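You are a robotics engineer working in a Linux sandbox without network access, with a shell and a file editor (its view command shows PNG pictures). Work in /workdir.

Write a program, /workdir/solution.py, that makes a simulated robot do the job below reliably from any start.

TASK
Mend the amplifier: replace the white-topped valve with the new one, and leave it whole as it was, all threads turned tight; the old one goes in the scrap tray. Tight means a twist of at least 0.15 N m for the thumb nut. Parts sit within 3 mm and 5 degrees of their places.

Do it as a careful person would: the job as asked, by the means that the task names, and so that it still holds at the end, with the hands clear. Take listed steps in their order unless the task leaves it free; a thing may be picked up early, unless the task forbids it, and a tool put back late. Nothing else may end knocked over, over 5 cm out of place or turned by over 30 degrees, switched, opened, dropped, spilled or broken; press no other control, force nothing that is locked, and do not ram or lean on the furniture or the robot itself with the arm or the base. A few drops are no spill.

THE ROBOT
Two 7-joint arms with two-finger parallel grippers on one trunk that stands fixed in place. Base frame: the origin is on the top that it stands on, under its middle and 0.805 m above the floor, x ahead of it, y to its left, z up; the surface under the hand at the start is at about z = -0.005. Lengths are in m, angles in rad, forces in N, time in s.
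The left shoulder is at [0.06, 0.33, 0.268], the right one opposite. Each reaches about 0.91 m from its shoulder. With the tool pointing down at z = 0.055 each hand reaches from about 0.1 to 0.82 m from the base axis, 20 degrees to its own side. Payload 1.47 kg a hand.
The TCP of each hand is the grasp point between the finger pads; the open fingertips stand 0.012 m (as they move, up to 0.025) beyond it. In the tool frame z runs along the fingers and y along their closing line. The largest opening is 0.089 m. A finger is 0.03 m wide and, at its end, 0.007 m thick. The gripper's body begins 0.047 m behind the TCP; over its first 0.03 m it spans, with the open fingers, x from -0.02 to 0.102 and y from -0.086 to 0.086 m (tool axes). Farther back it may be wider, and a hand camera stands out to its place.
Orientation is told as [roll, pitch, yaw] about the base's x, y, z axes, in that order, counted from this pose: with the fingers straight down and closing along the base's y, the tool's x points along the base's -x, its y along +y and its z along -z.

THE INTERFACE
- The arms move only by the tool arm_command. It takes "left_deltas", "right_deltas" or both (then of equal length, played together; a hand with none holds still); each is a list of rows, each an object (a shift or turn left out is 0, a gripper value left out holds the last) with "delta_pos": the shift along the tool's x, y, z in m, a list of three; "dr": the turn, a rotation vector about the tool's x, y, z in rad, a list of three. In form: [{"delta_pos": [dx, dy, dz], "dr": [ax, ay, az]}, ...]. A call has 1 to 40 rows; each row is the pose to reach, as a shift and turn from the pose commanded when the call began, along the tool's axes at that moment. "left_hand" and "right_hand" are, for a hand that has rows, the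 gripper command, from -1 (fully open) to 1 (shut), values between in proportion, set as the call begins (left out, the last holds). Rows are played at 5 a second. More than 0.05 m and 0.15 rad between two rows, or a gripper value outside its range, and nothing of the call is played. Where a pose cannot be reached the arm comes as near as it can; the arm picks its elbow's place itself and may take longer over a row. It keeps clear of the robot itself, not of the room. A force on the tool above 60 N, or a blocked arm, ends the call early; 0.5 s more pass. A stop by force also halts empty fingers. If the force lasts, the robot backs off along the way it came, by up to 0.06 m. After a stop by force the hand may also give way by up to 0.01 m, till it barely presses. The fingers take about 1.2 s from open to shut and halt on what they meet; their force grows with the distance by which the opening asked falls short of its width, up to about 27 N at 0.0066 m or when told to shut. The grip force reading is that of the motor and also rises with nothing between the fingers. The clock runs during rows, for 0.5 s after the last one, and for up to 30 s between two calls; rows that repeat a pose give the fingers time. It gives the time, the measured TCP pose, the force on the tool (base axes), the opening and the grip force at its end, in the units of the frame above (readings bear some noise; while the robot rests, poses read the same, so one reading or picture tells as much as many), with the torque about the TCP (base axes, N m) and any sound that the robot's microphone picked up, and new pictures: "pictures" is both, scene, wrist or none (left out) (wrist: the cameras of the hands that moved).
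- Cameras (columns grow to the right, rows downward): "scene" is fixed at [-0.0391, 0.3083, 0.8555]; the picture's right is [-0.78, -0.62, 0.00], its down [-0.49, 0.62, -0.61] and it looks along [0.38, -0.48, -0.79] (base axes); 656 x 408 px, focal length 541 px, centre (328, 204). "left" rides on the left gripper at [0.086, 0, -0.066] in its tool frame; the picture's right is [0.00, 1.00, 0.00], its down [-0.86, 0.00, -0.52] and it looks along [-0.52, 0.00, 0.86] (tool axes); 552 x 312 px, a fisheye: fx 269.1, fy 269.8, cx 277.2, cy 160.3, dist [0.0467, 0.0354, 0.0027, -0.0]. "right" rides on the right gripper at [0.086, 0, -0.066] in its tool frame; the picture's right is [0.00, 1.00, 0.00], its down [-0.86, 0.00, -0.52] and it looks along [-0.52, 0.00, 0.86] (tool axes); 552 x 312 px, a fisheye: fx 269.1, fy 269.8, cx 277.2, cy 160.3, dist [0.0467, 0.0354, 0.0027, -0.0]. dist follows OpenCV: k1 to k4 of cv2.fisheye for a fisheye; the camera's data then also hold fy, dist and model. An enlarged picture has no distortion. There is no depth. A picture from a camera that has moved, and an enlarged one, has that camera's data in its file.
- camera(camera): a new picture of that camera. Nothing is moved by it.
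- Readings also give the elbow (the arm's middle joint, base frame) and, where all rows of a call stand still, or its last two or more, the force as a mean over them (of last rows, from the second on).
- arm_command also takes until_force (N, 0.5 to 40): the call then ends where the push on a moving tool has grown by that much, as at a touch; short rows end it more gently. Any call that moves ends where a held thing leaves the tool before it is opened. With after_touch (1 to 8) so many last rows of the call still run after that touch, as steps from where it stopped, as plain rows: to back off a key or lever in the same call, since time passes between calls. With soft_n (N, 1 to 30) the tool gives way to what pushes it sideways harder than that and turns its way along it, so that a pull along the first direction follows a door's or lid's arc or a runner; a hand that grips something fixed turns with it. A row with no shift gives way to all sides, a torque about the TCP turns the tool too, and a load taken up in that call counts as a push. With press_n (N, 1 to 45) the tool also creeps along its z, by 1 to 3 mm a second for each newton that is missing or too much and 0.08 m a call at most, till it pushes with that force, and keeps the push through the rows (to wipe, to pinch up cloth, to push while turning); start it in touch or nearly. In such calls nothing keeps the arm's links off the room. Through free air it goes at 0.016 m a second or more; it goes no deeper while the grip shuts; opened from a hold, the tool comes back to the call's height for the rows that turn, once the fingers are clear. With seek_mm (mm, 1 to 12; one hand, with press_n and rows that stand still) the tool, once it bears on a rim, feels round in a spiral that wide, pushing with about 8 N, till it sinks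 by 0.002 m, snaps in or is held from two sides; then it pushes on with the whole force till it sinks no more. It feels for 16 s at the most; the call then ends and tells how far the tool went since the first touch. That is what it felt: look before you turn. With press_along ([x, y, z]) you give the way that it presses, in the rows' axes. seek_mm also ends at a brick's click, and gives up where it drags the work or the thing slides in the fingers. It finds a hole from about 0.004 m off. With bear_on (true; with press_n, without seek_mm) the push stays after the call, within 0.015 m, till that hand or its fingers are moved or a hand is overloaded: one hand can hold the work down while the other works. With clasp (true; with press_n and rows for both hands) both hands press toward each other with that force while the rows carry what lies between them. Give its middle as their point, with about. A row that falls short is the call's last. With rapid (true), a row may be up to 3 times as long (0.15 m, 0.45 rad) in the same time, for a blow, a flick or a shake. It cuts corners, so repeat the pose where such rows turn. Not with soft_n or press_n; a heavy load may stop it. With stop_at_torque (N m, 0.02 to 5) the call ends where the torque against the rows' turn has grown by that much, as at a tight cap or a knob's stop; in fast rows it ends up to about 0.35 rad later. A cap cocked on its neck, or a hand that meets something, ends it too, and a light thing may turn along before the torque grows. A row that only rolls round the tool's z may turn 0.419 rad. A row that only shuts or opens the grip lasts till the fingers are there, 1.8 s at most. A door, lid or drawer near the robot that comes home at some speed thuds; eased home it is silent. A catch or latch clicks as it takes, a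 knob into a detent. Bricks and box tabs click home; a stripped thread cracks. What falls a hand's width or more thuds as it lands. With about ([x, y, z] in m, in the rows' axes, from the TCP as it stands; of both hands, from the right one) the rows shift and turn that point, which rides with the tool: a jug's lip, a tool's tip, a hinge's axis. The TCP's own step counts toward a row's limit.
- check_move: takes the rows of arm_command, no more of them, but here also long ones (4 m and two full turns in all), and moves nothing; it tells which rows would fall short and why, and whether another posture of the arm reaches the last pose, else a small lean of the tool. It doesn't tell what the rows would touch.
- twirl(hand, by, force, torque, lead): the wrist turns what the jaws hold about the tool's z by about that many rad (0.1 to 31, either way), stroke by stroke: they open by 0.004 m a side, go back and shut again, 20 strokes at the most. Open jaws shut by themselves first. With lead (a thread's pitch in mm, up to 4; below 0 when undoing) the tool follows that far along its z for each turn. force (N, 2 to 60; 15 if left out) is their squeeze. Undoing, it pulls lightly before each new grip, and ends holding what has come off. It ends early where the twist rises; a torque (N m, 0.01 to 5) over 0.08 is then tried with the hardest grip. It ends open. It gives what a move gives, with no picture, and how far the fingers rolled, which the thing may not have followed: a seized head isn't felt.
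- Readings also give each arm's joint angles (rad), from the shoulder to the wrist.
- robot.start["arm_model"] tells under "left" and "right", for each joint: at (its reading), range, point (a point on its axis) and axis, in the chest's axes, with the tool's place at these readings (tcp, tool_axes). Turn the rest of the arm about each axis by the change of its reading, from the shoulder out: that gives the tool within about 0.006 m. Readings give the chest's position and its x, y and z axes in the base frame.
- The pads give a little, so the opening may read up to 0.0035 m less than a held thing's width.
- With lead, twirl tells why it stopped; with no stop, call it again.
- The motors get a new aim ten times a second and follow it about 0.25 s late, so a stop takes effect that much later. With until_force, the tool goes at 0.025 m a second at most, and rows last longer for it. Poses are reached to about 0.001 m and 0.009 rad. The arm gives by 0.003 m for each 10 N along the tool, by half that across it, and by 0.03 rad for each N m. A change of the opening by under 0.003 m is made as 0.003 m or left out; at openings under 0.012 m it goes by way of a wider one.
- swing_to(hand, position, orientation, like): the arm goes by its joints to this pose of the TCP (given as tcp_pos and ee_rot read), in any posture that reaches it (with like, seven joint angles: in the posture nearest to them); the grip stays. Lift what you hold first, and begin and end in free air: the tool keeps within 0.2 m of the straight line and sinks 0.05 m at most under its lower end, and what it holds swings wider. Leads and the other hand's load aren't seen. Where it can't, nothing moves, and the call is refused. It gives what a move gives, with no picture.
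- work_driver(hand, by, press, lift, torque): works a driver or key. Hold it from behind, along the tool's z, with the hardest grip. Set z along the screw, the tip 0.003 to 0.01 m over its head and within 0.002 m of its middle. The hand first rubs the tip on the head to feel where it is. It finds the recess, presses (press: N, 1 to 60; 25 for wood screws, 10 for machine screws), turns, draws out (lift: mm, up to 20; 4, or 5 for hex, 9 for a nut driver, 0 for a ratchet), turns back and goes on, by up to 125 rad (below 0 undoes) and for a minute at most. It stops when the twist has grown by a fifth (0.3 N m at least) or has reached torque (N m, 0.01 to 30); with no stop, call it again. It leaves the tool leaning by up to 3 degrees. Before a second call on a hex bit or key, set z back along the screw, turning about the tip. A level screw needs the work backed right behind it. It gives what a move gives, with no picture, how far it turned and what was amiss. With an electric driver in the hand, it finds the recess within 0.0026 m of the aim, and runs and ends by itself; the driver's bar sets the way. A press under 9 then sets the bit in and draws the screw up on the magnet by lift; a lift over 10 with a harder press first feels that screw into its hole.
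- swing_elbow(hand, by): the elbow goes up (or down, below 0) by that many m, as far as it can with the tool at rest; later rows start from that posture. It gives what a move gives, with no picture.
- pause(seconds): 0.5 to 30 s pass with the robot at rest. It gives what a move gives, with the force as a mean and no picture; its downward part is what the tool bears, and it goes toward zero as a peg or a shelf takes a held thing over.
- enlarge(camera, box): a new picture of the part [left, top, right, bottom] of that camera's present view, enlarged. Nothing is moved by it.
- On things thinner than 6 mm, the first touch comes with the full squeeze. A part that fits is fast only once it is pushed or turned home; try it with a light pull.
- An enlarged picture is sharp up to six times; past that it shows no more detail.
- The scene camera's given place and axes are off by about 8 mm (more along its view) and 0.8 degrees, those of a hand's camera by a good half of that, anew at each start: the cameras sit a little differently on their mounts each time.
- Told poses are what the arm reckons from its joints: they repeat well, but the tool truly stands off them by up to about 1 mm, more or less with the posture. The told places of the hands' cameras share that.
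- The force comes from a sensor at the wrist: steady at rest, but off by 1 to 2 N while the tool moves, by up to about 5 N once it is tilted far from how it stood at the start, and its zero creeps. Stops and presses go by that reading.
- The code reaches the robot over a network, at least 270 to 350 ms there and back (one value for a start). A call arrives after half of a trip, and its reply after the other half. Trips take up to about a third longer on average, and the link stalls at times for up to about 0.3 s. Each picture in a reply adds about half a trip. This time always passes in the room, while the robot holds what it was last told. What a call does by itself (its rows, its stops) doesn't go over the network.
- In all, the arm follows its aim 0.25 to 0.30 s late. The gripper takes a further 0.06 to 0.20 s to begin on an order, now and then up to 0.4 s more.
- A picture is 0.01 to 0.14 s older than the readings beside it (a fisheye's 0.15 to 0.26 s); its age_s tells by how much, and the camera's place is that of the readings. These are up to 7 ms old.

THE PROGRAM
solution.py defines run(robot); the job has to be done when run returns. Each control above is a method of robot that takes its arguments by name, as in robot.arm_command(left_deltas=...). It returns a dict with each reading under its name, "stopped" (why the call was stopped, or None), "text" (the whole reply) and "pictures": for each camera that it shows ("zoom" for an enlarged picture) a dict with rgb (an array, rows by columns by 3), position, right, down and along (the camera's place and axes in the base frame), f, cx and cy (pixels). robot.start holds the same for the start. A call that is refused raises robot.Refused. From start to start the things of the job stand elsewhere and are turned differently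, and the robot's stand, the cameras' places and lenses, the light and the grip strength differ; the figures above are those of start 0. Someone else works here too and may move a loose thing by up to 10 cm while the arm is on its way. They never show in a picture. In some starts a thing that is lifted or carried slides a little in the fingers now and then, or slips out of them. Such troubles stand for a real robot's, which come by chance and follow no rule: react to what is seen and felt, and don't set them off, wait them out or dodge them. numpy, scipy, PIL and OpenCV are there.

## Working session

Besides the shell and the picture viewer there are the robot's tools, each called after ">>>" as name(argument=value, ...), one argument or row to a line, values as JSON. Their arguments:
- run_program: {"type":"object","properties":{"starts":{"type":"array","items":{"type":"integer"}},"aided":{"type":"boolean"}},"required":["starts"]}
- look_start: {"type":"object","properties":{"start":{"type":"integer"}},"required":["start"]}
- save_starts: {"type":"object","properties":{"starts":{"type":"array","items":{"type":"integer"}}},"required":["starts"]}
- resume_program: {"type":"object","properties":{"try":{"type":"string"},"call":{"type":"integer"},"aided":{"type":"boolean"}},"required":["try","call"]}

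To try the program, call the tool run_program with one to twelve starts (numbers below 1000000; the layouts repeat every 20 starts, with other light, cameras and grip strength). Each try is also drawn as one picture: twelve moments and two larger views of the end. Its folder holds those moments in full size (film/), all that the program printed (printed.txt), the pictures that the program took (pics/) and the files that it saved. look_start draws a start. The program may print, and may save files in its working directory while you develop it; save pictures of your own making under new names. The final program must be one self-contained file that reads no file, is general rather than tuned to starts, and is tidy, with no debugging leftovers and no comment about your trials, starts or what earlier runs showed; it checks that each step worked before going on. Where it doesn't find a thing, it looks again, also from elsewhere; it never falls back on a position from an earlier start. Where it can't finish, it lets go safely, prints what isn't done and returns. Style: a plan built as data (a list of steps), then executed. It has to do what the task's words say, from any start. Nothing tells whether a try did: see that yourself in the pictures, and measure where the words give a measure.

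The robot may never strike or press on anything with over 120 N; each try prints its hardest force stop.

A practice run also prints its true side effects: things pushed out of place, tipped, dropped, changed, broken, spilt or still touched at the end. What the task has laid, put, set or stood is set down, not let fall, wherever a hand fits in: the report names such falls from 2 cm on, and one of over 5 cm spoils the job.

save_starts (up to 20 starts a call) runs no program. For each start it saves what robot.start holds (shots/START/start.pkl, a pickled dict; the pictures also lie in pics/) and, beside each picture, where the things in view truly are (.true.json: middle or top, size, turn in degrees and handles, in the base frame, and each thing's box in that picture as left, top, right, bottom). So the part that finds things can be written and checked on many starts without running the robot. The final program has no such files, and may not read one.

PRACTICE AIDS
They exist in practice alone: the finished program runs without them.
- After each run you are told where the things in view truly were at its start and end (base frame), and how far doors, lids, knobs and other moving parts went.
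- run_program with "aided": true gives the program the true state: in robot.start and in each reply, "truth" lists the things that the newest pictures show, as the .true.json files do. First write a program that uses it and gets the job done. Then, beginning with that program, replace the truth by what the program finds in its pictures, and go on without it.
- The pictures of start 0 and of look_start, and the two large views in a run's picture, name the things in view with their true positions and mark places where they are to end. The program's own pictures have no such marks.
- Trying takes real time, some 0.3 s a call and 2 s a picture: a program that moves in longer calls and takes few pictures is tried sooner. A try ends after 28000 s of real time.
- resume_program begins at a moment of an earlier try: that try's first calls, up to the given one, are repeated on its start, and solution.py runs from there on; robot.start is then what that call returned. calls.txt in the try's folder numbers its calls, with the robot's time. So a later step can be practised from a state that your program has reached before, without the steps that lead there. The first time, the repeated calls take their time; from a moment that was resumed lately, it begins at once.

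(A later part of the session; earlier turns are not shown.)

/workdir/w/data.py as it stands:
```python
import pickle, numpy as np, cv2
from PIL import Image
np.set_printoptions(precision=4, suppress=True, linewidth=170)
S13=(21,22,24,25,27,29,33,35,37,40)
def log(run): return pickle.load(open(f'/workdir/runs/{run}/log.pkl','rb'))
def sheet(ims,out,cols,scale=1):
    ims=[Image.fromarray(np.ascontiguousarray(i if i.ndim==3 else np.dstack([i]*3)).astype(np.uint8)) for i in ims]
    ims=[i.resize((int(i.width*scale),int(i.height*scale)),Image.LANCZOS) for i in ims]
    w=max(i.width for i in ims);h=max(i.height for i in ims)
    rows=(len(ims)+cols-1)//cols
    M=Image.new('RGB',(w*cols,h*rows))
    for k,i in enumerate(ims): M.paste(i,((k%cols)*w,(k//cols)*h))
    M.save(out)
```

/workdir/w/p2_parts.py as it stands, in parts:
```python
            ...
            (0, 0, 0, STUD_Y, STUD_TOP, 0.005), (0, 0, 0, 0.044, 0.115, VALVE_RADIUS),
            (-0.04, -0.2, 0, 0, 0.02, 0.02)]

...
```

```bash
cd /workdir && cat w/p5_job.py
```

```text
# ----------------------------------------------------------------------------------- the job

TRAVEL = 0.27                               # the height at which anything held clears the studs
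ACROSS = turn(z=QUARTER) @ FLIP             # fingers across a part's length, camera over its hole
STROKE = 2.25                               # the wrist turns a nut between -STROKE and STROKE
TIGHT = 0.24                                # N m, with a margin over the 0.15 asked
LEAN = np.radians(62)                       # of the hand that takes a lying valve to plug it in
VALVE_GRIP = 0.046                          # along the valve
VALVE_OPENING = 0.031


def valve_grasp(valve, along=VALVE_GRIP, lean=LEAN, side=1):
    """The tool on a valve, leaning to its top; side 1 has the camera towards the pins.

    The fingers end a millimetre short of the valve's far side, so that they clear what it lies on.
    """
    rise = FINGERTIP * np.cos(lean) + 0.015 * abs(np.sin(lean)) - VALVE_RADIUS + 0.001
    return valve @ shift(0, along, rise) @ turn(x=-lean) @ turn(z=side * QUARTER) @ FLIP


def spiral(step, rounds):
    """Sideways shifts to try one after another, from the middle outwards."""
    return [shift(), shift()] + [
        shift(ring * step * np.cos(angle), ring * step * np.sin(angle))
        for ring in range(1, rounds + 1) for angle in np.arange(4 * ring) * QUARTER / ring]


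class Job:
    """What is known of the work, and the steps that it takes."""

    def __init__(self, robot):
        self.arm, self.helper = Arm(robot, 'left'), Arm(robot, 'right')
        self.eye = Eye(robot, self.arm)
        self.parts = list_parts()
        self.amp = shift(z=MAT_Z)
        self.socket_y = self.tray = self.new_valve = None

    def travel(self, pose, width=None):
        near = norm(origin(pose)[:2] - origin(self.arm.aim)[:2]) < 0.01
        self.arm.travel(pose, self.amp[2, 3] + (0 if near else TRAVEL), width)

    def park_helper(self):
        self.helper.travel(shift(0.25, -0.56, 0.4) @ turn(z=-1.2) @ FLIP, 0.3)

    def within_reach(self, pose):
        """A pose on the mat, moved backwards if it is too near the arm's own foot."""
        while self.arm.polar(pose @ FLIP)[0] < 0.255:
            pose = shift(*0.005 * self.amp[:3, 0]) @ pose
        return pose

    def look_down(self, spot, half):
        """A picture of the mat round a spot, from straight above it."""
        spot = shift(*origin(spot)[:2], self.amp[2, 3])
        over = self.arm.with_wrist(self.within_reach(spot @ shift(z=TRAVEL)) @ FLIP, -0.9)
        self.travel(self.within_reach(over @ shift(x=-0.05)))
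        return self.eye.look(spot @ turn(z=heading(over @ FLIP)), 0.7 * half, half)

    def blocks(self):
        """All that stands on the mat, for clearance()."""
        blocks = [(self.amp, block) for block in FIXTURES]
        blocks += [(self.tray, (x, 0, 0.002, 0.048, 0, 0)) for x in (-0.053, 0.053)]
        blocks += [(self.tray, (0, y, 0.053, 0.002, 0, 0)) for y in (-0.048, 0.048)]
        return blocks + [(part.lying, (0, 0, *np.abs(part.outline[:, :2]).max(0), 0, 0))
                         for part in self.parts.values() if part.lying is not None]

    # ---- the amplifier

    def find_amplifier(self):
        for x, y, yaw in ((0.3, 0.08, 0), (0.26, -0.05, 0), (0.36, 0.2, 0.5), (0.3, 0.15, QUARTER)):
            self.travel(shift(x, y, 0.38) @ turn(z=yaw) @ FLIP, WIDEST)
            under = shift(x, y, MAT_Z + CAGE_TOP)
            guesses = [under @ turn(z=angle) for angle in np.linspace(-0.5, 0.5, 41)]
            score, top = self.eye.look(under, 0.12, 0.2).best_match(CLOSED_TOP, guesses, 0.15, 0.0015)
            note('amplifier', score, origin(top), heading(top))  #D
            if score > 0.4:
                self.amp = top @ shift(z=-CAGE_TOP)
                return
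        raise Setback('the amplifier is not to be seen')

    def sight_nut(self, guess, reach, depth):
        """A close look at the top of a nut: the view and the nut's pose."""
        view = self.eye.look(guess, 0.012 + reach, 0.012 + reach)
        ray = unit(origin(guess) - origin(view.camera))
        guesses = [shift(*ray * along) @ guess for along in np.linspace(-depth, depth, 9)]
        _, pose = view.best_match(NUT, guesses, reach, 0.0003)
        pose = fit([(view, NUT)], pose, [0.005, 0.005, depth, 0, 0, 0])
        note('nut', _, view.support(NUT, pose), origin(pose))  #D
        require(view.support(NUT, pose) > 0.65, 'a nut is not where it should be')
        return view, pose

    def feel_height(self, pose, doubt):
        """Touches a level surface with shut fingers and gives its height."""
        above = pose @ shift(z=FINGERTIP + doubt) @ ACROSS
        self.arm.travel(above, above[2, 3] + 0.02, width=0)
        require(self.arm.lower(2 * doubt, 3), 'nothing was felt where the amplifier was seen')
        self.arm.lift(0.002)
        require(self.arm.lower(0.005, 2, step=0.0005), 'a touch could not be repeated')
        height = self.arm.tool[2, 3] - FINGERTIP
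        self.arm.lift(0.04)
        return height

    def calibrate(self):
        """Looks at the nuts from all sides and touches the amplifier."""
        tops = [self.amp @ shift(0, y, NUT_TOP) for y in (STUD_Y, -STUD_Y)]
        sightings = []

        def sight(*nuts):
            for nut in nuts:
                view, pose = self.sight_nut(tops[nut], 0.025, 0.025)
                sightings.append((nut, view, pose))
                tops[nut] = tops[nut] @ shift(*view.onto(tops[nut], origin(pose)) / 2)

        self.travel(self.amp @ shift(z=TRAVEL) @ ACROSS, WIDEST)
        sight(0, 1)
        for wrist in np.linspace(-STROKE, STROKE, 4):
            self.arm.move(self.arm.with_wrist(shift(z=0.05) @ tops[0] @ FLIP, wrist))
            sight(0)
        self.arm.move(self.amp @ shift(z=NUT_TOP + 0.05) @ ACROSS)
        sight(0, 1)
        self.place_amplifier(*self.eye.calibrate(sightings, tops[0][2, 3]), self.amp[2, 3])
        cage_z = self.feel_height(self.amp @ shift(z=CAGE_TOP), 0.02)
        nut_z = self.feel_height(self.amp @ shift(0, STUD_Y, cage_z - self.amp[2, 3] + 0.016), 0.008)
        self.place_amplifier(*self.eye.calibrate(sightings, nut_z), cage_z - CAGE_TOP)

    def place_amplifier(self, left, right, mat_z):
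        span = (left - right)[:2]
        note('amp', (left + right) / 2, np.arctan2(-span[0], span[1]), mat_z, 'span', norm(span))  #D
        require(abs(norm(span) - 2 * STUD_Y) < 0.003, 'the studs are not seen as far apart as they are')
        self.amp = shift(*right[:2], mat_z) @ turn(z=np.arctan2(-span[0], span[1])) @ shift(y=STUD_Y)

    def survey(self):
        """Measures the amplifier's place anew from the tops of its studs."""
        self.travel(self.amp @ shift(z=STUD_TOP + 0.05) @ ACROSS, WIDEST)
        self.place_amplifier(*[origin(self.sight_stud(y)) for y in (STUD_Y, -STUD_Y)], self.amp[2, 3])

    def sight_stud(self, y):
        guess = self.amp @ shift(0, y, STUD_TOP)
        for reach in (0.008, 0.03):
            view = self.eye.look(guess, reach + 0.005, reach + 0.005)
            _, pose = view.match(stud_outline(view, guess), guess, reach, 0.0002)
            outline = stud_outline(view, pose)
            pose = fit([(view, outline)], pose, [0.002, 0.002, 0, 0, 0, 0], (4, 2.5))
            note('stud', _, view.support(outline, pose), origin(inv(guess) @ pose) * 1000)  #D
            if view.support(outline, pose) > 0.55:
                return pose
        raise Setback('a stud is not to be seen')

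    # ---- taking parts and setting them down

    def seize(self, grasp, width, opening=None):
        """Comes onto a thing of that width from close by and shuts the fingers on it."""
        self.arm.grip(opening or width + 0.014)
        require(not self.arm.feel(shift(z=0.002) @ grasp, 5, 0.005), 'the fingers met something')
        self.arm.settle(grasp)
        self.arm.grip(0)
        require(self.arm.holds(width), 'the fingers did not get hold')

    def set_down(self, grasp, width, opening=None):
        """Carries what is held to a tool pose, lowers it until it bears and lets go."""
        self.travel(shift(z=0.02) @ grasp)
        require(self.arm.holds(width), 'what was carried slipped out')
        require(self.arm.lower(0.035, 3), 'what was carried met nothing to stand on')
        self.arm.grip(opening or width + 0.014)
        self.arm.lift(0.04)

    def see_part(self, part, guess):
        """The pose of a part that lies level and close to a guess, or None."""
        half = np.abs(part.outline[:, :2]).max(0)
        view = self.eye.look(guess, *half + 0.008)
        angles = [0] if part.outline is NUT else np.linspace(-0.1, 0.1, 21)
        _, pose = view.best_match(part.outline, [guess @ turn(z=angle) for angle in angles], 0.012, 0.0005)
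        pose = fit([(view, part.outline)], pose, [0.005, 0.005, 0.002, 0, 0, np.ptp(angles)])
        note('see', part.name, _, view.support(part.outline, pose), origin(inv(guess) @ pose) * 1000, rotvec(inv(guess) @ pose) * 1000)  #D
        return pose if view.support(part.outline, pose) > 0.65 else None

    def pick_up(self, part):
        self.travel(part.lying @ shift(z=part.grip + 0.04) @ ACROSS, WIDEST)
        pose = self.see_part(part, part.lying)
        require(pose is not None, f'the {part.name} is not where it was left')
        part.lying = pose
        self.seize(pose @ shift(z=part.grip) @ ACROSS, part.width)
        self.arm.lift(0.02, step=0.005)

    def park(self, part):
        part.lying = self.within_reach(self.amp @ part.parking)
        self.set_down(part.lying @ shift(z=part.grip) @ ACROSS, part.width)

    def see_held(self, part):
        """How a part sits in the fingers: its pose in the tool's frame."""
        guess = self.arm.tool @ inv(shift(z=part.grip) @ ACROSS)
        half = np.abs(part.outline[:, :2]).max(0)
        view = self.eye.look(guess, *half + 0.008)
        _, pose = view.best_match(part.outline, [guess @ shift(z=z) for z in (-0.001, 0, 0.001)], 0.008, 0.0004)
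        slack = [0.005, 0.002, 0.003, 0.05, 0.005, 0 if part.outline is NUT else 0.02]
        sights = [(view, part.outline)]
        pose = fit(sights, pose, slack)
        if part.outline is not NUT:
            sights += [(self.eye.look(pose @ shift(y=y), 0.012, 0.012), part.outline)
                       for y in (-STUD_Y, STUD_Y)]
            pose = fit(sights, pose, slack)
        note('held', part.name, _, view.support(part.outline, pose), origin(inv(guess) @ pose) * 1000, rotvec(inv(guess) @ pose) * 1000)  #D
        require(view.support(part.outline, pose) > 0.5, f'the {part.name} has moved in the fingers')
        return inv(view.tool) @ pose

    def offer(self, held, entry, points, shifts, depth, force):
        """Lowers what is held through the pose where it enters, feeling round if it catches."""
        for offset in shifts:
            goal = shift(*self.amp[:3, :3] @ origin(offset)) @ entry @ inv(held)
            self.arm.settle(shift(z=0.003) @ goal, apply(held, points))
            caught = self.arm.lower(0.003 + depth + 0.0003 * force, force, step=0.001)
            sunk = goal[2, 3] - self.arm.tool[2, 3]
            note('offer', origin(offset) * 1000, caught, 'sunk', sunk * 1000)  #D
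            if sunk > 0.6 * depth:
                return
            self.arm.move(shift(z=0.003) @ goal)
        raise Setback('it does not go in')

    # ---- cage and bar

    def take_off(self, name):
        part = self.parts[name]
        self.survey()
        pose = self.see_part(part, self.amp @ part.seat)
        require(pose is not None, f'the {name} is not on its studs')
        self.seize(pose @ shift(z=part.grip) @ ACROSS, part.width)
        rise = STUD_TOP - part.seat[2, 3] + part.height + 0.01
        require(not self.arm.lower(-rise, 12, step=0.005), f'the {name} is stuck')
        self.park(part)

    def put_on(self, name):
        part, arm = self.parts[name], self.arm
        self.survey()
        self.pick_up(part)
        seat = self.amp @ part.seat
        clear = self.amp @ shift(z=STUD_TOP + part.height + 0.02)
        self.travel(clear @ shift(z=part.grip) @ ACROSS)
        held = self.see_held(part)
        entry = self.amp @ shift(z=STUD_TOP + (0.008 if part.outline is BAR else 0.002))
        arm.move(clear @ inv(held))
        require(not arm.feel(shift(z=0.004) @ entry @ inv(held), 4, 0.005), f'the {name} caught')
        self.offer(held, entry, [(0, y, 0) for y in (-STUD_Y, STUD_Y)], spiral(0.001, 2), 0.006, 2.5)
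        arm.lower((arm.tool @ held)[2, 3] - seat[2, 3] + 0.004, 5)
        note('short by', ((arm.tool @ held)[2, 3] - seat[2, 3]) * 1000)  #D
        arm.grip(part.width + 0.014)
        self.travel(self.amp @ shift(z=STUD_TOP + 0.05) @ ACROSS, WIDEST)
        pose = self.see_part(part, seat)
        require(pose is not None and norm(origin(pose) - origin(seat)) < 0.002, f'the {name} is not home')
        part.lying = None

    # ---- thumb nuts

    def grip_nut(self, nut, wrist):
        """Takes hold of a nut that is on its stud; gives the height of its top over its seat."""
        seat = self.amp @ nut.seat
        self.travel(self.arm.with_wrist(shift(z=0.05) @ seat @ FLIP, wrist), 0.05)
        _, top = self.sight_nut(shift(z=0.003) @ seat, 0.006, 0.005)
        self.seize(self.arm.with_wrist(top @ shift(z=nut.grip) @ FLIP, wrist), nut.width)
        return top[2, 3] - seat[2, 3]

    def nut_is_free(self):
        """Pulls lightly at the nut in the fingers."""
        arm, home = self.arm, self.arm.aim
        height = arm.tool[2, 3]
        arm.play([shift(z=0.0025) @ home] * 2)
        note('pull', (arm.tool[2, 3] - height) * 1000, arm.force)  #D
        if arm.tool[2, 3] - height > 0.0015:
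            return True
        arm.play([home])
        return False

    def undo_nut(self, name):
        nut, arm = self.parts[name], self.arm
        self.grip_nut(nut, -STROKE)
        for _ in range(12):
            arm.roll(2 * STROKE, PITCH * STROKE / np.pi, 0)
            if self.nut_is_free():
                require(not arm.lower(-0.018, 5, step=0.003), f'the {name} still hangs on its thread')
                return self.park(nut)
            arm.roll(-2 * STROKE, 0, nut.width + 0.01)
        raise Setback(f'the {name} does not come off')

    def start_nut(self, name):
        """Sets a nut on the tip of its stud."""
        nut, arm = self.parts[name], self.arm
        self.pick_up(nut)
        stud = self.amp @ shift(0, nut.seat[1, 3], STUD_TOP)
        self.travel(stud @ shift(z=nut.height + nut.grip + 0.025) @ ACROSS)
        stud = self.sight_stud(nut.seat[1, 3])
        held = self.see_held(nut)
        self.offer(held, stud @ shift(z=nut.height), [(0, 0, -nut.height)], spiral(0.0012, 2), 0.005, 3)
        arm.lower(0.004, 3, step=0.001)
        arm.grip(nut.width + 0.014)
        nut.lying = None

    def tighten_nut(self, name):
        nut, arm = self.parts[name], self.arm
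        note('nut stands', self.grip_nut(nut, STROKE))
        for stroke in range(12):
            press = 0.001 if stroke < 2 else 0
            arm.roll(0.01, -press, 0)
            if arm.roll(-2 * STROKE, -PITCH * STROKE / np.pi, stop_at_torque=0.08):
                break
            arm.roll(2 * STROKE, press, nut.width + 0.01)
        for _ in range(12):
            arm.rest()
            note('twist', arm.torque, arm.text[-300:] if _ == 0 else '')  #D
            if abs(arm.torque[2]) > TIGHT:
                break
            arm.roll(-0.06, 0)
        for _ in range(4):  #D
            arm.rest(); note('twist', arm.torque)  #D
        arm.grip(nut.width + 0.014)
        arm.lift(0.035)
        note('nut stands', self.grip_nut(nut, 0))
        for _ in range(8):  #D
            arm.roll(-0.03, 0); arm.rest(); note('twist', arm.torque)  #D
            if abs(arm.torque[2]) > TIGHT: break  #D
        arm.grip(nut.width + 0.014)
        arm.lift(0.035)

    # ---- valves

    def socket(self):
        """The frame of a valve that is home in the socket, its z towards the front."""
        return self.amp @ shift(0, self.socket_y, SOCKET_TOP) @ turn(z=0.25 - QUARTER) @ turn(x=QUARTER)

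    def find_old_valve(self):
        self.survey()
        view = self.eye.look(self.amp @ shift(z=0.1), 0.02, 0.06)
        domes = [view.flatten(self.amp @ shift(0, y, 0.1), (6, 6), 0.001)[0] for y in SOCKETS_Y]
        whiteness = [np.median(dome.min(2)) for dome in domes]
        note('white', whiteness)  #D
        require(max(whiteness) > 1.5 * np.median(whiteness), 'no valve has a white top')
        self.socket_y = SOCKETS_Y[int(np.argmax(whiteness))]

    def hold_amplifier(self):
        """Presses on the chassis' right end with the right hand, leaning out of the way."""
        tip = self.amp @ shift(-0.012, -0.108, CHASSIS_TOP)
        touch = tip @ turn(x=0.35) @ turn(z=QUARTER) @ FLIP @ shift(-0.013, 0, -FINGERTIP)
        self.helper.travel(shift(z=0.02) @ touch, self.amp[2, 3] + TRAVEL, width=0)
        require(self.helper.lower(0.03, 3), 'the chassis was not felt')
        self.helper.play([self.helper.aim] * 6, press_n=18, bear_on=True,
                         press_along=(-self.helper.aim[2, :3]).tolist())

    def see_valve(self, guess, slack, angles=(0,), reach=0.006):
        """The pose of a valve close to a guess, or None."""
        middle = shift(y=np.mean(BAND))
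        view = self.eye.look(guess @ shift(y=0.03), 0.02 + reach, 0.035 + reach)
        guesses = [guess @ middle @ turn(z=angle) @ inv(middle) for angle in angles]
        _, pose = max((view.match(valve_outline(view, each), each, reach, 0.0005) for each in guesses),
                      key=lambda hit: hit[0])
        for reaches in ((8, 4), (4, 2.5)):
            outline = valve_outline(view, pose)
            pose = fit([(view, outline)], pose, slack, reaches)
        note('valve', _, view.support(outline, pose), origin(inv(guess) @ pose) * 1000, rotvec(inv(guess) @ pose) * 1000)  #D
        return pose if view.support(outline, pose) > 0.4 else None

    def pull_old_valve(self):
        arm, socket = self.arm, self.socket()
        grasp = valve_grasp(socket)
        self.travel(shift(z=0.055) @ grasp, VALVE_OPENING)
        self.hold_amplifier()
        self.seize(grasp, 2 * VALVE_RADIUS, VALVE_OPENING)
        self.see_valve(socket, [0.002, 0.002, 0.002, 0.05, 0, 0.02])  #D
        require(not arm.lower(-0.025, 40, step=0.0015), 'the old valve is stuck')
        require(arm.holds(2 * VALVE_RADIUS), 'the fingers slipped off the old valve')
        self.see_valve(arm.tool @ inv(grasp) @ socket, [0.002, 0.002, 0.002, 0.05, 0, 0.02])  #D
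        arm.lift(0.14)
        self.helper.lift(0.03, step=0.005)
        self.park_helper()

    def find_tray(self):
        spots = [self.amp @ shift(x, y) for x, y in ((-0.03, -0.23), (-0.1, -0.1), (0, -0.33))]
        for spot in ([] if self.tray is None else [self.tray]) + spots:
            view = self.look_down(spot, 0.22)
            plane = shift(*origin(spot)[:2], self.amp[2, 3] + TRAY_RIM)
            for area, pose in view.red_patches(plane, (0.25, 0.25))[:1]:
                guesses = [pose @ turn(z=side + angle) for side in (0, QUARTER)
                           for angle in np.linspace(-0.12, 0.12, 9)]
                score, pose = view.best_match(TRAY, guesses, 0.015, 0.001)
                note('tray', area, score, origin(pose), heading(pose)); overlay([(view, TRAY)], pose)  #D
                if area > 0.005 and score > 0.5:
                    self.tray = pose
                    return
        raise Setback('the scrap tray is not to be seen')

    def scrap_old_valve(self):
        self.find_tray()
        blocks = self.blocks() + [(shift(), (-0.03, 0, 0, 0, 1, 0.07)),
                                  (shift(*self.helper.shoulder[:2]), (0, 0, 0, 0, 1, 0.11))]
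        options = []
        for lean in np.radians([50, 40, 30, 20]):
            for bearing in np.radians(np.arange(150, 251, 10)):
                droop = LEAN - lean
                rise = TRAY_FLOOR - TRAY_RIM + VALVE_RADIUS + 0.036 * np.sin(droop)
                valve = (shift(*origin(self.tray)) @ turn(z=bearing - QUARTER) @ shift(z=rise)
                         @ turn(x=droop) @ shift(y=-0.03))
                grasp = valve_grasp(valve)
                room = clearance(grasp, VALVE_OPENING, blocks)
                if room > 0.002 and abs(self.arm.polar(grasp)[3]) < 2.2:
                    options.append((lean - 0.1 * abs(bearing - 3.4), room, grasp))
        for _, room, grasp in sorted(options, key=lambda option: -option[0]):
            if self.arm.can_reach(shift(z=0.22) @ grasp, grasp):
                note('scrap', _, room, self.arm.polar(grasp))  #D
                self.set_down(grasp, 2 * VALVE_RADIUS, VALVE_OPENING)
                self.eye.look(self.tray, 0.06, 0.06)  #D
                return
        raise Setback('the tray is out of reach')

    def find_new_valve(self):
        self.find_tray()
        rim = [(x, y, z) for x in (-0.057, 0.057) for y in (-0.052, 0.052) for z in (0, -TRAY_RIM)]
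        for x, y in ((-0.07, -0.15), (0.03, -0.2), (-0.1, 0.02), (-0.05, -0.32)):
            spot = self.amp @ shift(x, y, 0.017)
            patches = self.look_down(spot, 0.22).red_patches(spot, (0.2, 0.25), but=apply(self.tray, rim))
            note('patches', [(round(area * 1e6), origin(pose)) for area, pose in patches])  #D
            for area, band in patches:
                if 0.00005 < area < 0.0004:
                    guess = band @ shift(0, -np.mean(BAND), VALVE_RADIUS - 0.017)
                    self.new_valve = self.see_valve(guess, [0.005, 0.005, 0.001, 0, 0, 0.1],
                                                    np.arange(0, 2 * np.pi, 0.06), 0.03)
                    if self.new_valve is not None:
                        return
        raise Setback('the new valve is not to be seen')

    def take_valve(self, along, lean, side, opening):
        """Picks the new valve up from the mat, after a last look from close by."""
        self.travel(shift(z=0.045) @ valve_grasp(self.new_valve, along, lean, side), 0.06)
        pose = self.see_valve(self.new_valve, [0.005, 0.005, 0.001, 0, 0, 0.1],
                              np.linspace(-0.2, 0.2, 11), 0.012)
        require(pose is not None, 'the new valve has moved')
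        self.new_valve = pose
        grasp = valve_grasp(pose, along, lean, side)
        self.arm.move(shift(z=0.035) @ grasp)
        self.seize(grasp, 2 * VALVE_RADIUS, opening)
        held = inv(self.arm.tool) @ pose
        self.arm.lift(0.03, step=0.006)
        return held

    def lay_new_valve_ready(self):
        """Moves the new valve to the free end of the mat, where the hand has room to lean."""
        blocks, options = self.blocks(), []
        for along in np.arange(0.008, 0.0501, 0.003):
            for side in (-1, 1):
                for lean in (0, 0.25 * side, 0.5 * side):
                    for opening in (VALVE_OPENING + 0.004, VALVE_OPENING - 0.004):
                        grasp = valve_grasp(self.new_valve, along, lean, side)
                        wrist = abs(self.arm.polar(grasp)[3])
                        merit = (min(clearance(grasp, opening, blocks), 0.005) + 0.2 * opening
                                 - 0.1 * abs(along - 0.03) - 0.004 * abs(lean) - 0.0002 * wrist)
                        if wrist < 2.5:
                            options.append((merit, along, lean, side, opening))
        _, along, lean, side, opening = max(options)
        note('pick', max(options), clearance(valve_grasp(self.new_valve, along, lean, side), opening, blocks))  #D
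        self.take_valve(along, lean, side, opening)
        self.new_valve = self.within_reach(self.amp @ shift(0, 0.325, VALVE_RADIUS)) @ shift(y=-along)
        self.set_down(valve_grasp(self.new_valve, along, lean, side), 2 * VALVE_RADIUS)

    def plug_new_valve(self):
        arm = self.arm
        self.survey()
        socket = self.socket()
        held = self.take_valve(VALVE_GRIP, LEAN, 1, VALVE_OPENING + 0.004)
        entry = shift(z=PIN_LENGTH) @ socket
        self.travel(shift(z=0.075) @ entry @ inv(held))
        arm.move(shift(z=0.012) @ entry @ inv(held), step=0.01)
        pose = self.see_valve(arm.tool @ held, [0.002, 0.003, 0.001, 0.02, 0, 0.02])
        require(pose is not None, 'the new valve has moved in the fingers')
        held = inv(arm.tool) @ pose
        self.offer(held, entry, [(0, -PIN_LENGTH, 0)], spiral(0.0012, 2), 0.003, 14)
        for _ in range(4):
            arm.lower(0.01, 8, step=0.001)
            note('push', ((arm.tool @ held)[2, 3] - socket[2, 3]) * 1000, arm.force)  #D
            if 'snap' in arm.text:
                break
        arm.grip(VALVE_OPENING)
        self.see_valve(socket, [0.002, 0.003, 0.001, 0.02, 0, 0.02], reach=0.009)
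        arm.lift(0.06, step=0.01)

    def withdraw(self):
        self.travel(shift(0.3, 0.25, 0.36) @ ACROSS, WIDEST)


PLAN = [
    ('move the right hand aside', Job.park_helper),
    ('find the amplifier', Job.find_amplifier),
    ('calibrate the camera', Job.calibrate),
    ('undo the left nut', Job.undo_nut, 'left nut'),
    ('undo the right nut', Job.undo_nut, 'right nut'),
    ('take the cage off', Job.take_off, 'cage'),
    ('take the bar off', Job.take_off, 'bar'),
    ('find the white-topped valve', Job.find_old_valve),
    ('pull the old valve', Job.pull_old_valve),
    ('lay the old valve in the scrap tray', Job.scrap_old_valve),
    ('find the new valve', Job.find_new_valve),
    ('lay the new valve ready', Job.lay_new_valve_ready),
    ('plug the new valve in', Job.plug_new_valve),
    ('put the bar on', Job.put_on, 'bar'),
    ('put the cage on', Job.put_on, 'cage'),
    ('set the right nut on', Job.start_nut, 'right nut'),
    ('tighten the right nut', Job.tighten_nut, 'right nut'),
    ('set the left nut on', Job.start_nut, 'left nut'),
    ('tighten the left nut', Job.tighten_nut, 'left nut'),
    ('take the hands clear', Job.withdraw),
]


def run(robot):
    job = Job(robot)
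    for number, (aim, step, *things) in enumerate(PLAN):
        if not checkpoint(job, number, aim): continue  #D
        try:
            step(job, *things)
        except (Setback, robot.Refused) as trouble:
            print(f'Could not {aim}: {trouble}')
            return
```

```bash
cd /workdir && cat w/dev.py w/build.py w/off.py
```

```text
# ======== development harness
import pickle, time, traceback, base64
np.set_printoptions(precision=4, suppress=True, linewidth=200)
_N = [0]; _LOG = []; _OUT = open(OUTDIR + 'notes.txt', 'w'); _CLOCK = [0]
def note(*a):
    print(f'[{_N[0]} {_CLOCK[0]}]', *[round(float(x), 4) if isinstance(x, (float, np.floating)) else x for x in a], file=_OUT, flush=True)
def track(arm, goal, manner):
    known = ('clock', 'left_', 'right_', 'chest', 'left joints allow', 'right joints allow', 'stops so far')
    extra = [l[:230] for l in arm.text.split('\n') if not l.startswith(known)]
    note('   .', arm.side[0], origin(arm.tool), 'e', ((origin(arm.tool) - origin(goal)) * 1000).round(1), (rotvec(arm.tool @ inv(goal)) * 1000).round(), 'w', arm.width, 'F', arm.force, 'T', arm.torque,
         'q', np.round(_LOG[-1][2].get(arm.side + '_joint angles'), 1), {k: v for k, v in manner.items() if 'hand' not in k} or '', extra or '')
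_OV = [0]
def overlay(sights, pose):
    for view, outline in sights:
        im = np.clip(255 * (view.rgb / 255) ** 0.7, 0, 255).astype(np.uint8)[..., ::-1].copy()
        for u in view.project(apply(pose, outline[:, :3])):
            if np.abs(u).max() < 2000: cv2.circle(im, tuple(np.round(u).astype(int).tolist()), 1, (0, 255, 0), -1)
        _OV[0] += 1
        cv2.putText(im, f'{_N[0]}', (5, 25), 0, 0.8, (0, 255, 255), 2)
        cv2.imwrite(OUTDIR + f'ov_{_N[0]:04d}_{_OV[0]:03d}.jpg', im)
def _state(job):
    d = {k: v for k, v in vars(job).items() if k not in ('robot', 'arm', 'helper', 'eye', 'parts')}
    return dict(job=d, parts={n: p.lying for n, p in job.parts.items()}, eye=(job.eye.error, job.eye.sag), aims=(job.arm.aim, job.helper.aim), call=_N[0], start=_START[0])
_STATES = {}; _START = [None]; _GO = [RESUME is None]
def checkpoint(job, number, aim):
    if not _GO[0]:
        if aim != RESUME[0]: return False
        _GO[0] = True; s = pickle.loads(base64.b64decode(RESUME[1]))
        vars(job).update(s['job']); job.eye.error, job.eye.sag = s['eye']; job.arm.aim, job.helper.aim = s['aims']
        for n, p in s['parts'].items(): job.parts[n].lying = p
    _STATES[aim] = pickle.loads(pickle.dumps(_state(job))); pickle.dump(_STATES, open(OUTDIR + 'states.pkl', 'wb'))
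    note('=====', aim)
    if aim == STOP: raise SystemExit
    return True
class _Rec:
    def __init__(s, robot):
        s._r = robot; s._t = time.time() + BUDGET; s.start = dict(robot.start); s.Refused = robot.Refused
        if RESUME:
            old = pickle.loads(base64.b64decode(RESUME[1])); _N[0] = old['call']; _START[0] = old['start']
            s.start['arm_model'] = old['start']['arm_model']; s.start.setdefault('chest position', old['start']['chest position'])
            s.start['pictures'] = {'left': dict(old['start']['lens'], rgb=np.zeros((312, 552, 3)))}
            if 'left_tcp_pos' not in s.start: s.start.update({k: v for k, v in s.pause(seconds=0.5).items() if k != 'pictures'})
        else:
            _START[0] = {'arm_model': s.start['arm_model'], 'chest position': s.start['chest position'], 'lens': {k: v for k, v in s.start['pictures']['left'].items() if k != 'rgb'}}
        _LOG.append(('start', {}, s._slim(s.start)))
    def _slim(s, r):
        r = dict(r); r['pictures'] = {c: {k: v for k, v in p.items() if k != 'rgb'} for c, p in (r.get('pictures') or {}).items()}; r['n'] = _N[0]; return r
    def __getattr__(s, name):
        def call(**kw):
            if _N[0] > 2500 or time.time() > s._t: raise SystemError('budget')
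            r = getattr(s._r, name)(**kw); _N[0] += 1; _CLOCK[0] = r.get('clock', _CLOCK[0])
            _LOG.append((name, {k: v for k, v in kw.items() if 'deltas' not in k}, s._slim(r)))
            return r
        return call
_run = run
def run(robot):
    t = time.time()
    try: _run(_Rec(robot))
    except SystemExit: pass
    except Exception: print(traceback.format_exc()[-900:]); note(traceback.format_exc())
    pickle.dump(_LOG, open(OUTDIR + 'log.pkl', 'wb')); print('calls', _N[0], 'clock', _CLOCK[0], 'wall', round(time.time() - t), 'cpu', round(time.process_time()))
import sys,glob,pickle,base64,re,os
os.chdir('/workdir/w')
def source(): return ''.join(open(f).read() for f in sorted(glob.glob('p[0-9]_*.py')))
def dev(resume=None,stop=None,outdir='',budget=3600):
    return source()+f'\nRESUME = {resume!r}\nSTOP = {stop!r}\nOUTDIR = {outdir!r}\nBUDGET = {budget}\n'+open('dev.py').read()
def state(run,at,to=None):
    s=pickle.load(open(f'../runs/{run}/states.pkl','rb'))[at]; print('resume',run,'call',s['call'])
    return (to or at,base64.b64encode(pickle.dumps(s)).decode())
if __name__=='__main__':
    a=dict(x.split('=',1) for x in sys.argv[1:])
    if 'final' in a: src=''.join(l for l in source().splitlines(True) if not l.rstrip().endswith('#D'))
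    else: src=dev(state(a['run'],a['at'],a.get('to')) if 'run' in a else None,a.get('stop'))
    if 'final' in a: src=re.sub(r'\n{3,}(?=    )','\n\n',src); src=re.sub(r'\n{4,}','\n\n\n',src)
    compile(src,'solution.py','exec'); open('../solution.py','w').write(src); print(len(src.splitlines()),'lines')
"""offline access to a run: M = module, views by call number"""
import sys,os,pickle,types,numpy as np,cv2
sys.path.insert(0,'/workdir/w')
from data import sheet
import build
from PIL import Image
os.makedirs('/tmp/o',exist_ok=True); os.system('rm -f /tmp/o/*')
M=types.ModuleType('M'); sys.modules['M']=M; exec(compile(build.dev(outdir='/tmp/o/'),'dev','exec'),M.__dict__)
globals().update({k:v for k,v in vars(M).items() if not k.startswith('__')})
class Run:
    def __init__(s,name):
        s.name=name; s.dir=f'/workdir/runs/{name}/'; s.log=pickle.load(open(s.dir+'log.pkl','rb')); s.states=pickle.load(open(s.dir+'states.pkl','rb'))
        s.by={r['n']:(n,k,r) for n,k,r in s.log}; s.n0=s.log[0][2]['n']
        last=list(s.states.values())[-1]; s.eye=Eye.__new__(Eye); s.eye.error,s.eye.sag=last['eye']; s.amp=last['job']['amp']
        s.zooms=[r['n'] for n,k,r in s.log if n=='enlarge']
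        s.files=dict(zip(s.zooms,sorted([f for f in os.listdir(s.dir+'pics') if f.endswith('zoom.png')],key=lambda f:int(f.split('_')[0]))[-len(s.zooms):]))
    def view(s,n):
        M._N[0]=n
        return View(s.eye,dict(s.by[n][2]['pictures']['zoom'],rgb=np.array(Image.open(s.dir+'pics/'+s.files[n]).convert('RGB'))))
    def step(s,aim):
        ks=list(s.states); a=s.states[aim]['call']; i=ks.index(aim); b=s.states[ks[i+1]]['call'] if i+1<len(ks) else 1e9
        return [n for n in s.zooms if a<n<=b]
    def truth(s,n,name): return [t for t in s.by[n][2].get('truth') or [] if name in t['name']]
def bright(im): return np.clip(255*(np.asarray(im,float)/255)**0.65,0,255).astype(np.uint8)
def grid(view,plane,half,cell,every):
    im,cov=view.flatten(plane,(np.array(half)/cell).astype(int),cell); im=bright(im*cov[...,None]); h,w=im.shape[:2]; k=every/cell; o=im.copy()
    for i in range(-int(w/2/k),int(w/2/k)+1): cv2.line(o,(int(w//2+i*k),0),(int(w//2+i*k),h),(0,255,0) if i%5 else (255,255,0),1)
    for i in range(-int(h/2/k),int(h/2/k)+1): cv2.line(o,(0,int(h//2+i*k)),(w,int(h//2+i*k)),(0,255,0) if i%5 else (255,255,0),1)
    return (0.75*im+0.25*o).astype(np.uint8)
def ovs(d='/tmp/o/',sel=None):
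    return [cv2.imread(d+f)[...,::-1] for f in sorted(os.listdir(d)) if f.startswith('ov_') and (sel is None or sel(int(f[3:7])))]
```

```bash
cd /workdir && sed -i 's/(-0.04, -0.2, 0, 0, 0.02, 0.02)\]/(-0.035, -0.195, 0, 0, 0.02, 0.02)]/' w/p2_parts.py && python3 w/build.py && cat w/truth.txt | head -30
```

```text
1092 lines
--- 0
   amplifier [0.339, 0.062, 0.076] [0.25, 0.14, 0.145] -90.0 0 [0.004, 0.149]
   amplifier board [0.293, 0.052, 0.009] [0.74, 0.26, 0.029] -90.0 0 [-0.005, 0.024]
   amplifier leaflet [0.543, -0.048, 0.138] [0.42, 0.145, 0.287] -94.0 0 [-0.005, 0.282]
   bench tuner switch [0.518, 0.335, 0.039] None None None None
   fret file [0.563, 0.024, 0.482] [0.2, 0.022, 0.021] -83.0 3 [0.466, 0.499]
   guitar slide [0.575, 0.181, 0.505] [0.025, 0.025, 0.06] -91.0 0 [0.475, 0.535]
   mains valve [0.308, 0.018, 0.08] [0.021, 0.021, 0.065] -90.0 0 [0.048, 0.113]
   new valve [0.182, 0.006, 0.014] [0.021, 0.021, 0.07] -73.0 90 [0.001, 0.027]
   preamp valve [0.309, 0.106, 0.076] [0.021, 0.021, 0.056] -90.0 0 [0.048, 0.104]
   scrap tray [0.266, -0.227, 0.008] [0.1, 0.09] 77.0 None None
   scrap tray [0.266, -0.227, 0.016] [0.11, 0.1, 0.025] 77.0 0 [0.004, 0.029]
   thumb nut [0.308, -0.02, 0.144] [0.023, 0.023, 0.013] -90.0 0 [0.138, 0.151]
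   thumb nut [0.309, 0.144, 0.145] [0.023, 0.023, 0.013] 70.0 0 [0.138, 0.151]
   valve cage [0.309, 0.062, 0.092] [0.194, 0.054, 0.091] -90.0 0 [0.047, 0.138]
   white-topped valve [0.309, 0.062, 0.083] [0.021, 0.021, 0.07] -90.0 0 [0.048, 0.118]
--- 1
   amplifier [0.365, 0.02, 0.077] [0.25, 0.14, 0.145] -96.0 0 [0.004, 0.149]
   amplifier board [0.319, 0.016, 0.01] [0.74, 0.26, 0.029] -96.0 0 [-0.005, 0.024]
   amplifier leaflet [0.55, -0.135, 0.139] [0.42, 0.145, 0.287] -103.0 0 [-0.005, 0.282]
   bench tuner switch [0.572, 0.274, 0.04] None None None None
   fret rubber [0.541, -0.271, 0.488] [0.07, 0.03, 0.025] -93.0 0 [0.475, 0.5]
   mains valve [0.33, -0.02, 0.081] [0.021, 0.021, 0.065] -96.0 0 [0.049, 0.114]
   new valve [0.298, -0.14, 0.015] [0.021, 0.021, 0.07] 52.0 90 [0.002, 0.027]
   open wax tin [0.38, -0.424, 0.005] [0.11, 0.107, 0.02] -96.0 0 [-0.005, 0.015]
   polishing cloth [0.548, -0.43, -0.001] None None None None
   preamp valve [0.34, 0.068, 0.077] [0.021, 0.021, 0.056] -96.0 0 [0.049, 0.105]
   scrap tray [0.316, -0.281, 0.008] [0.1, 0.09] -96.0 None None
   scrap tray [0.316, -0.281, 0.017] [0.11, 0.1, 0.025] -96.0 0 [0.004, 0.029]
   thumb nut [0.326, -0.058, 0.145] [0.023, 0.023, 0.013] -96.0 0 [0.138, 0.151]
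```

>>> run_program(
  starts=[120,123,127],
  aided=true,
)

```text
start 120: the program ran to its end; ended at 169 s after 69 calls; force stops 0; side effects: none; picture: runs/015_start120/film.png
truly, at the start (base frame, m): valve cage middle [0.309, 0.062, 0.092], turned -90.0 degrees; preamp valve middle [0.309, 0.106, 0.076], turned -90.0 degrees; new valve middle [0.182, 0.006, 0.014], turned -73.0 degrees; thumb nut middle [0.309, 0.144, 0.145], turned 70.0 degrees; thumb nut middle [0.308, -0.02, 0.144], turned -90.0 degrees; white-topped valve middle [0.309, 0.062, 0.083], turned -90.0 degrees; scrap tray top [0.266, -0.227, 0.008], turned 77.0 degrees; fret file middle [0.563, 0.024, 0.482], turned -83.0 degrees; guitar slide middle [0.576, 0.421, 0.505], turned -91.0 degrees; rosewood fingerboard blank middle [0.642, -0.008, 0.481], turned -86.0 degrees; amplifier leaflet middle [0.543, -0.048, 0.138], turned -94.0 degrees; scrap tray middle [0.266, -0.227, 0.016], turned 77.0 degrees; amplifier middle [0.339, 0.062, 0.076], turned -90.0 degrees; bench tuner switch middle [0.518, 0.335, 0.039], turned to -0.0 degrees (shut 0.0, open 50.0); amplifier board middle [0.293, 0.052, 0.009], turned -90.0 degrees; open wax tin middle [0.4, -0.379, 0.005], turned 90.0 degrees
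truly, at the end (base frame, m): valve cage middle [0.307, 0.062, 0.092], turned -90.0 degrees; preamp valve middle [0.307, 0.106, 0.076], turned -90.0 degrees; new valve middle [0.181, 0.005, 0.014], turned -73.0 degrees; thumb nut middle [0.386, 0.274, 0.01], turned 101.0 degrees; thumb nut middle [0.307, -0.02, 0.144], turned -90.0 degrees; white-topped valve middle [0.307, 0.062, 0.083], turned -90.0 degrees; scrap tray top [0.265, -0.227, 0.008], turned 77.0 degrees; bench tuner switch middle [0.518, 0.335, 0.039], turned to -0.0 degrees (shut 0.0, open 50.0); guitar slide middle [0.576, 0.421, 0.505], turned -91.0 degrees; amplifier middle [0.337, 0.061, 0.076], turned -90.0 degrees; battery tester test button middle [0.541, 0.482, 0.037], slid to -0.0 (shut 0.0, open 0.004); fret file middle [0.563, 0.024, 0.482], turned -83.0 degrees; amplifier board middle [0.292, 0.052, 0.009], turned -90.0 degrees; battery tester middle [0.577, 0.52, 0.06], turned -90.0 degrees; amplifier leaflet middle [0.543, -0.048, 0.138], turned -94.0 degrees; felt polishing block middle [0.24, -0.378, 0.013], turned -90.0 degrees
truly, parts that move: bench tuner switch turns from 0 (shut) to 50 (open) degrees: -0 at the start, -0 to -0 on the way, -0 at the end; battery tester test button slides from 0 (shut) to 4 (open) mm: -0 at the start, -0 to -0 on the way, -0 at the end
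Could not undo the left nut: the arm was stopped: stopped in row 21 (left hand): the held thing left the tool; the commanded pose is now the measured one
calls 69 clock 169.2 wall 190 cpu 2

start 123: the program ran to its end; ended at 266 s after 109 calls; force stops 0; side effects: none; picture: runs/015_start123/film.png
truly, at the start (base frame, m): valve cage middle [0.357, 0.126, 0.09], turned -93.0 degrees; preamp valve middle [0.359, 0.17, 0.074], turned -93.0 degrees; mains valve middle [0.355, 0.082, 0.078], turned -93.0 degrees; new valve middle [0.215, -0.069, 0.012], turned -8.0 degrees; thumb nut middle [0.361, 0.208, 0.143], turned 1.0 degrees; thumb nut middle [0.353, 0.044, 0.144], turned 177.0 degrees; white-topped valve middle [0.357, 0.126, 0.081], turned -93.0 degrees; scrap tray top [0.356, -0.18, 0.006], turned -93.0 degrees; fret file middle [0.588, 0.029, 0.48], turned -100.0 degrees; guitar slide middle [0.629, 0.232, 0.503], turned -94.0 degrees; guitar slide middle [0.632, 0.29, 0.503], turned -91.0 degrees; amplifier leaflet middle [0.597, -0.001, 0.136], turned -100.0 degrees; scrap tray middle [0.356, -0.18, 0.014], turned -93.0 degrees; punch stand middle [0.67, -0.231, 0.499], turned 83.0 degrees; amplifier middle [0.387, 0.124, 0.074], turned -93.0 degrees; guitar slide middle [0.689, 0.229, 0.503], turned -94.0 degrees
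truly, at the end (base frame, m): keeper bar middle [0.357, 0.125, 0.117], turned -93.0 degrees; valve cage middle [0.358, 0.125, 0.09], turned -93.0 degrees; preamp valve middle [0.36, 0.169, 0.074], turned -93.0 degrees; mains valve middle [0.355, 0.081, 0.078], turned -93.0 degrees; new valve middle [0.218, -0.069, 0.012], turned -8.0 degrees; thumb nut middle [0.463, 0.404, 0.008], turned 165.0 degrees; thumb nut middle [0.46, 0.36, 0.008], turned 100.0 degrees; white-topped valve middle [0.357, 0.125, 0.081], turned -93.0 degrees; scrap tray top [0.356, -0.18, 0.006], turned -93.0 degrees; amplifier middle [0.387, 0.124, 0.074], turned -93.0 degrees; amplifier board middle [0.342, 0.116, 0.007], turned -93.0 degrees; amplifier leaflet middle [0.597, -0.001, 0.136], turned -100.0 degrees; scrap tray middle [0.356, -0.18, 0.014], turned -93.0 degrees; fret file middle [0.588, 0.029, 0.48], turned -100.0 degrees; bench tuner switch middle [0.579, 0.389, 0.037], turned to -0.0 degrees (shut 0.0, open 50.0); guitar slide middle [0.629, 0.232, 0.503], turned -94.0 degrees
truly, parts that move: bench tuner switch turns from 0 (shut) to 50 (open) degrees: -0 at the start, -0 to -0 on the way, -0 at the end; cloths drawer slides from 0 (shut) to 336 (open) mm: 56.5 at the start, 56.5 to 56.5 on the way, 56.5 at the end; battery tester test button slides from 0 (shut) to 4 (open) mm: -0 at the start, -0 to -0 on the way, -0 at the end; height gauge switch turns from 0 (shut) to 50 (open) degrees: -0 at the start, -0 to -0 on the way, -0 at the end; strings drawer slides from 0 (shut) to 336 (open) mm: 57.7 at the start, 57.7 to 57.7 on the way, 57.7 at the end
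Could not take the cage off: the studs are not seen as far apart as they are
calls 109 clock 265.0 wall 306 cpu 3

start 127: the program ran to its end; ended at 642 s after 295 calls; force stops 1, the hardest at 60 N; side effects: va power is still touched; picture: runs/015_start127/film.png
truly, at the start (base frame, m): valve cage middle [0.323, 0.1, 0.093], turned -85.0 degrees; new valve middle [0.379, -0.086, 0.015], turned 50.0 degrees; thumb nut middle [0.316, 0.182, 0.146], turned 163.0 degrees; thumb nut middle [0.33, 0.018, 0.147], turned -146.0 degrees; scrap tray top [0.214, -0.071, 0.009], turned 164.0 degrees; amplifier middle [0.353, 0.103, 0.077], turned -85.0 degrees; guitar slide middle [0.637, 0.249, 0.506], turned -86.0 degrees; amplifier board middle [0.309, 0.089, 0.01], turned -85.0 degrees; amplifier leaflet middle [0.585, 0.009, 0.139], turned -92.0 degrees; bench tuner switch middle [0.505, 0.392, 0.04], turned to -0.0 degrees (shut 0.0, open 50.0); scrap tray middle [0.214, -0.071, 0.017], turned 164.0 degrees
truly, at the end (base frame, m): keeper bar middle [0.318, 0.287, 0.1], turned 4.0 degrees; valve cage middle [0.317, 0.286, 0.05], turned 4.0 degrees; preamp valve middle [0.322, 0.147, 0.077], turned -86.0 degrees; mains valve middle [0.329, 0.059, 0.081], turned -86.0 degrees; new valve middle [0.322, 0.103, 0.091], turned -177.0 degrees; thumb nut middle [0.389, 0.392, 0.011], turned -116.0 degrees; thumb nut middle [0.391, 0.346, 0.011], turned 150.0 degrees; white-topped valve middle [0.217, -0.066, 0.019], turned 110.0 degrees; scrap tray top [0.215, -0.07, 0.009], turned 164.0 degrees; amplifier middle [0.355, 0.105, 0.077], turned -86.0 degrees; amplifier board middle [0.309, 0.09, 0.01], turned -85.0 degrees; scrap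 tray middle [0.215, -0.07, 0.017], turned 164.0 degrees; amplifier leaflet middle [0.585, 0.009, 0.139], turned -92.0 degrees; bench tuner switch middle [0.505, 0.392, 0.04], turned to -0.0 degrees (shut 0.0, open 50.0); cloths drawer middle [0.097, -0.11, -0.133], slid to 0.0266 (shut 0.0, open 0.336); felt polishing block middle [0.296, -0.344, 0.014], turned -85.0 degrees
truly, parts that move: bench tuner switch turns from 0 (shut) to 50 (open) degrees: -0 at the start, -0 to -0 on the way, -0 at the end; battery tester test button slides from 0 (shut) to 4 (open) mm: -0 at the start, -0 to -0 on the way, -0 at the end; cloths drawer slides from 0 (shut) to 336 (open) mm: 26.6 at the start, 26.6 to 26.6 on the way, 26.6 at the end; strings drawer slides from 0 (shut) to 336 (open) mm: 0 at the start, 0 to 0 on the way, 0 at the end; height gauge switch turns from 0 (shut) to 50 (open) degrees: -0 at the start, -0 to -0 on the way, -0 at the end; height gauge slider slides from 0 (shut) to 58 (open) mm: 0 at the start, 0 to 0 on the way, 0 at the end
Could not plug the new valve in: it does not go in
calls 295 clock 642.1 wall 858 cpu 6
```

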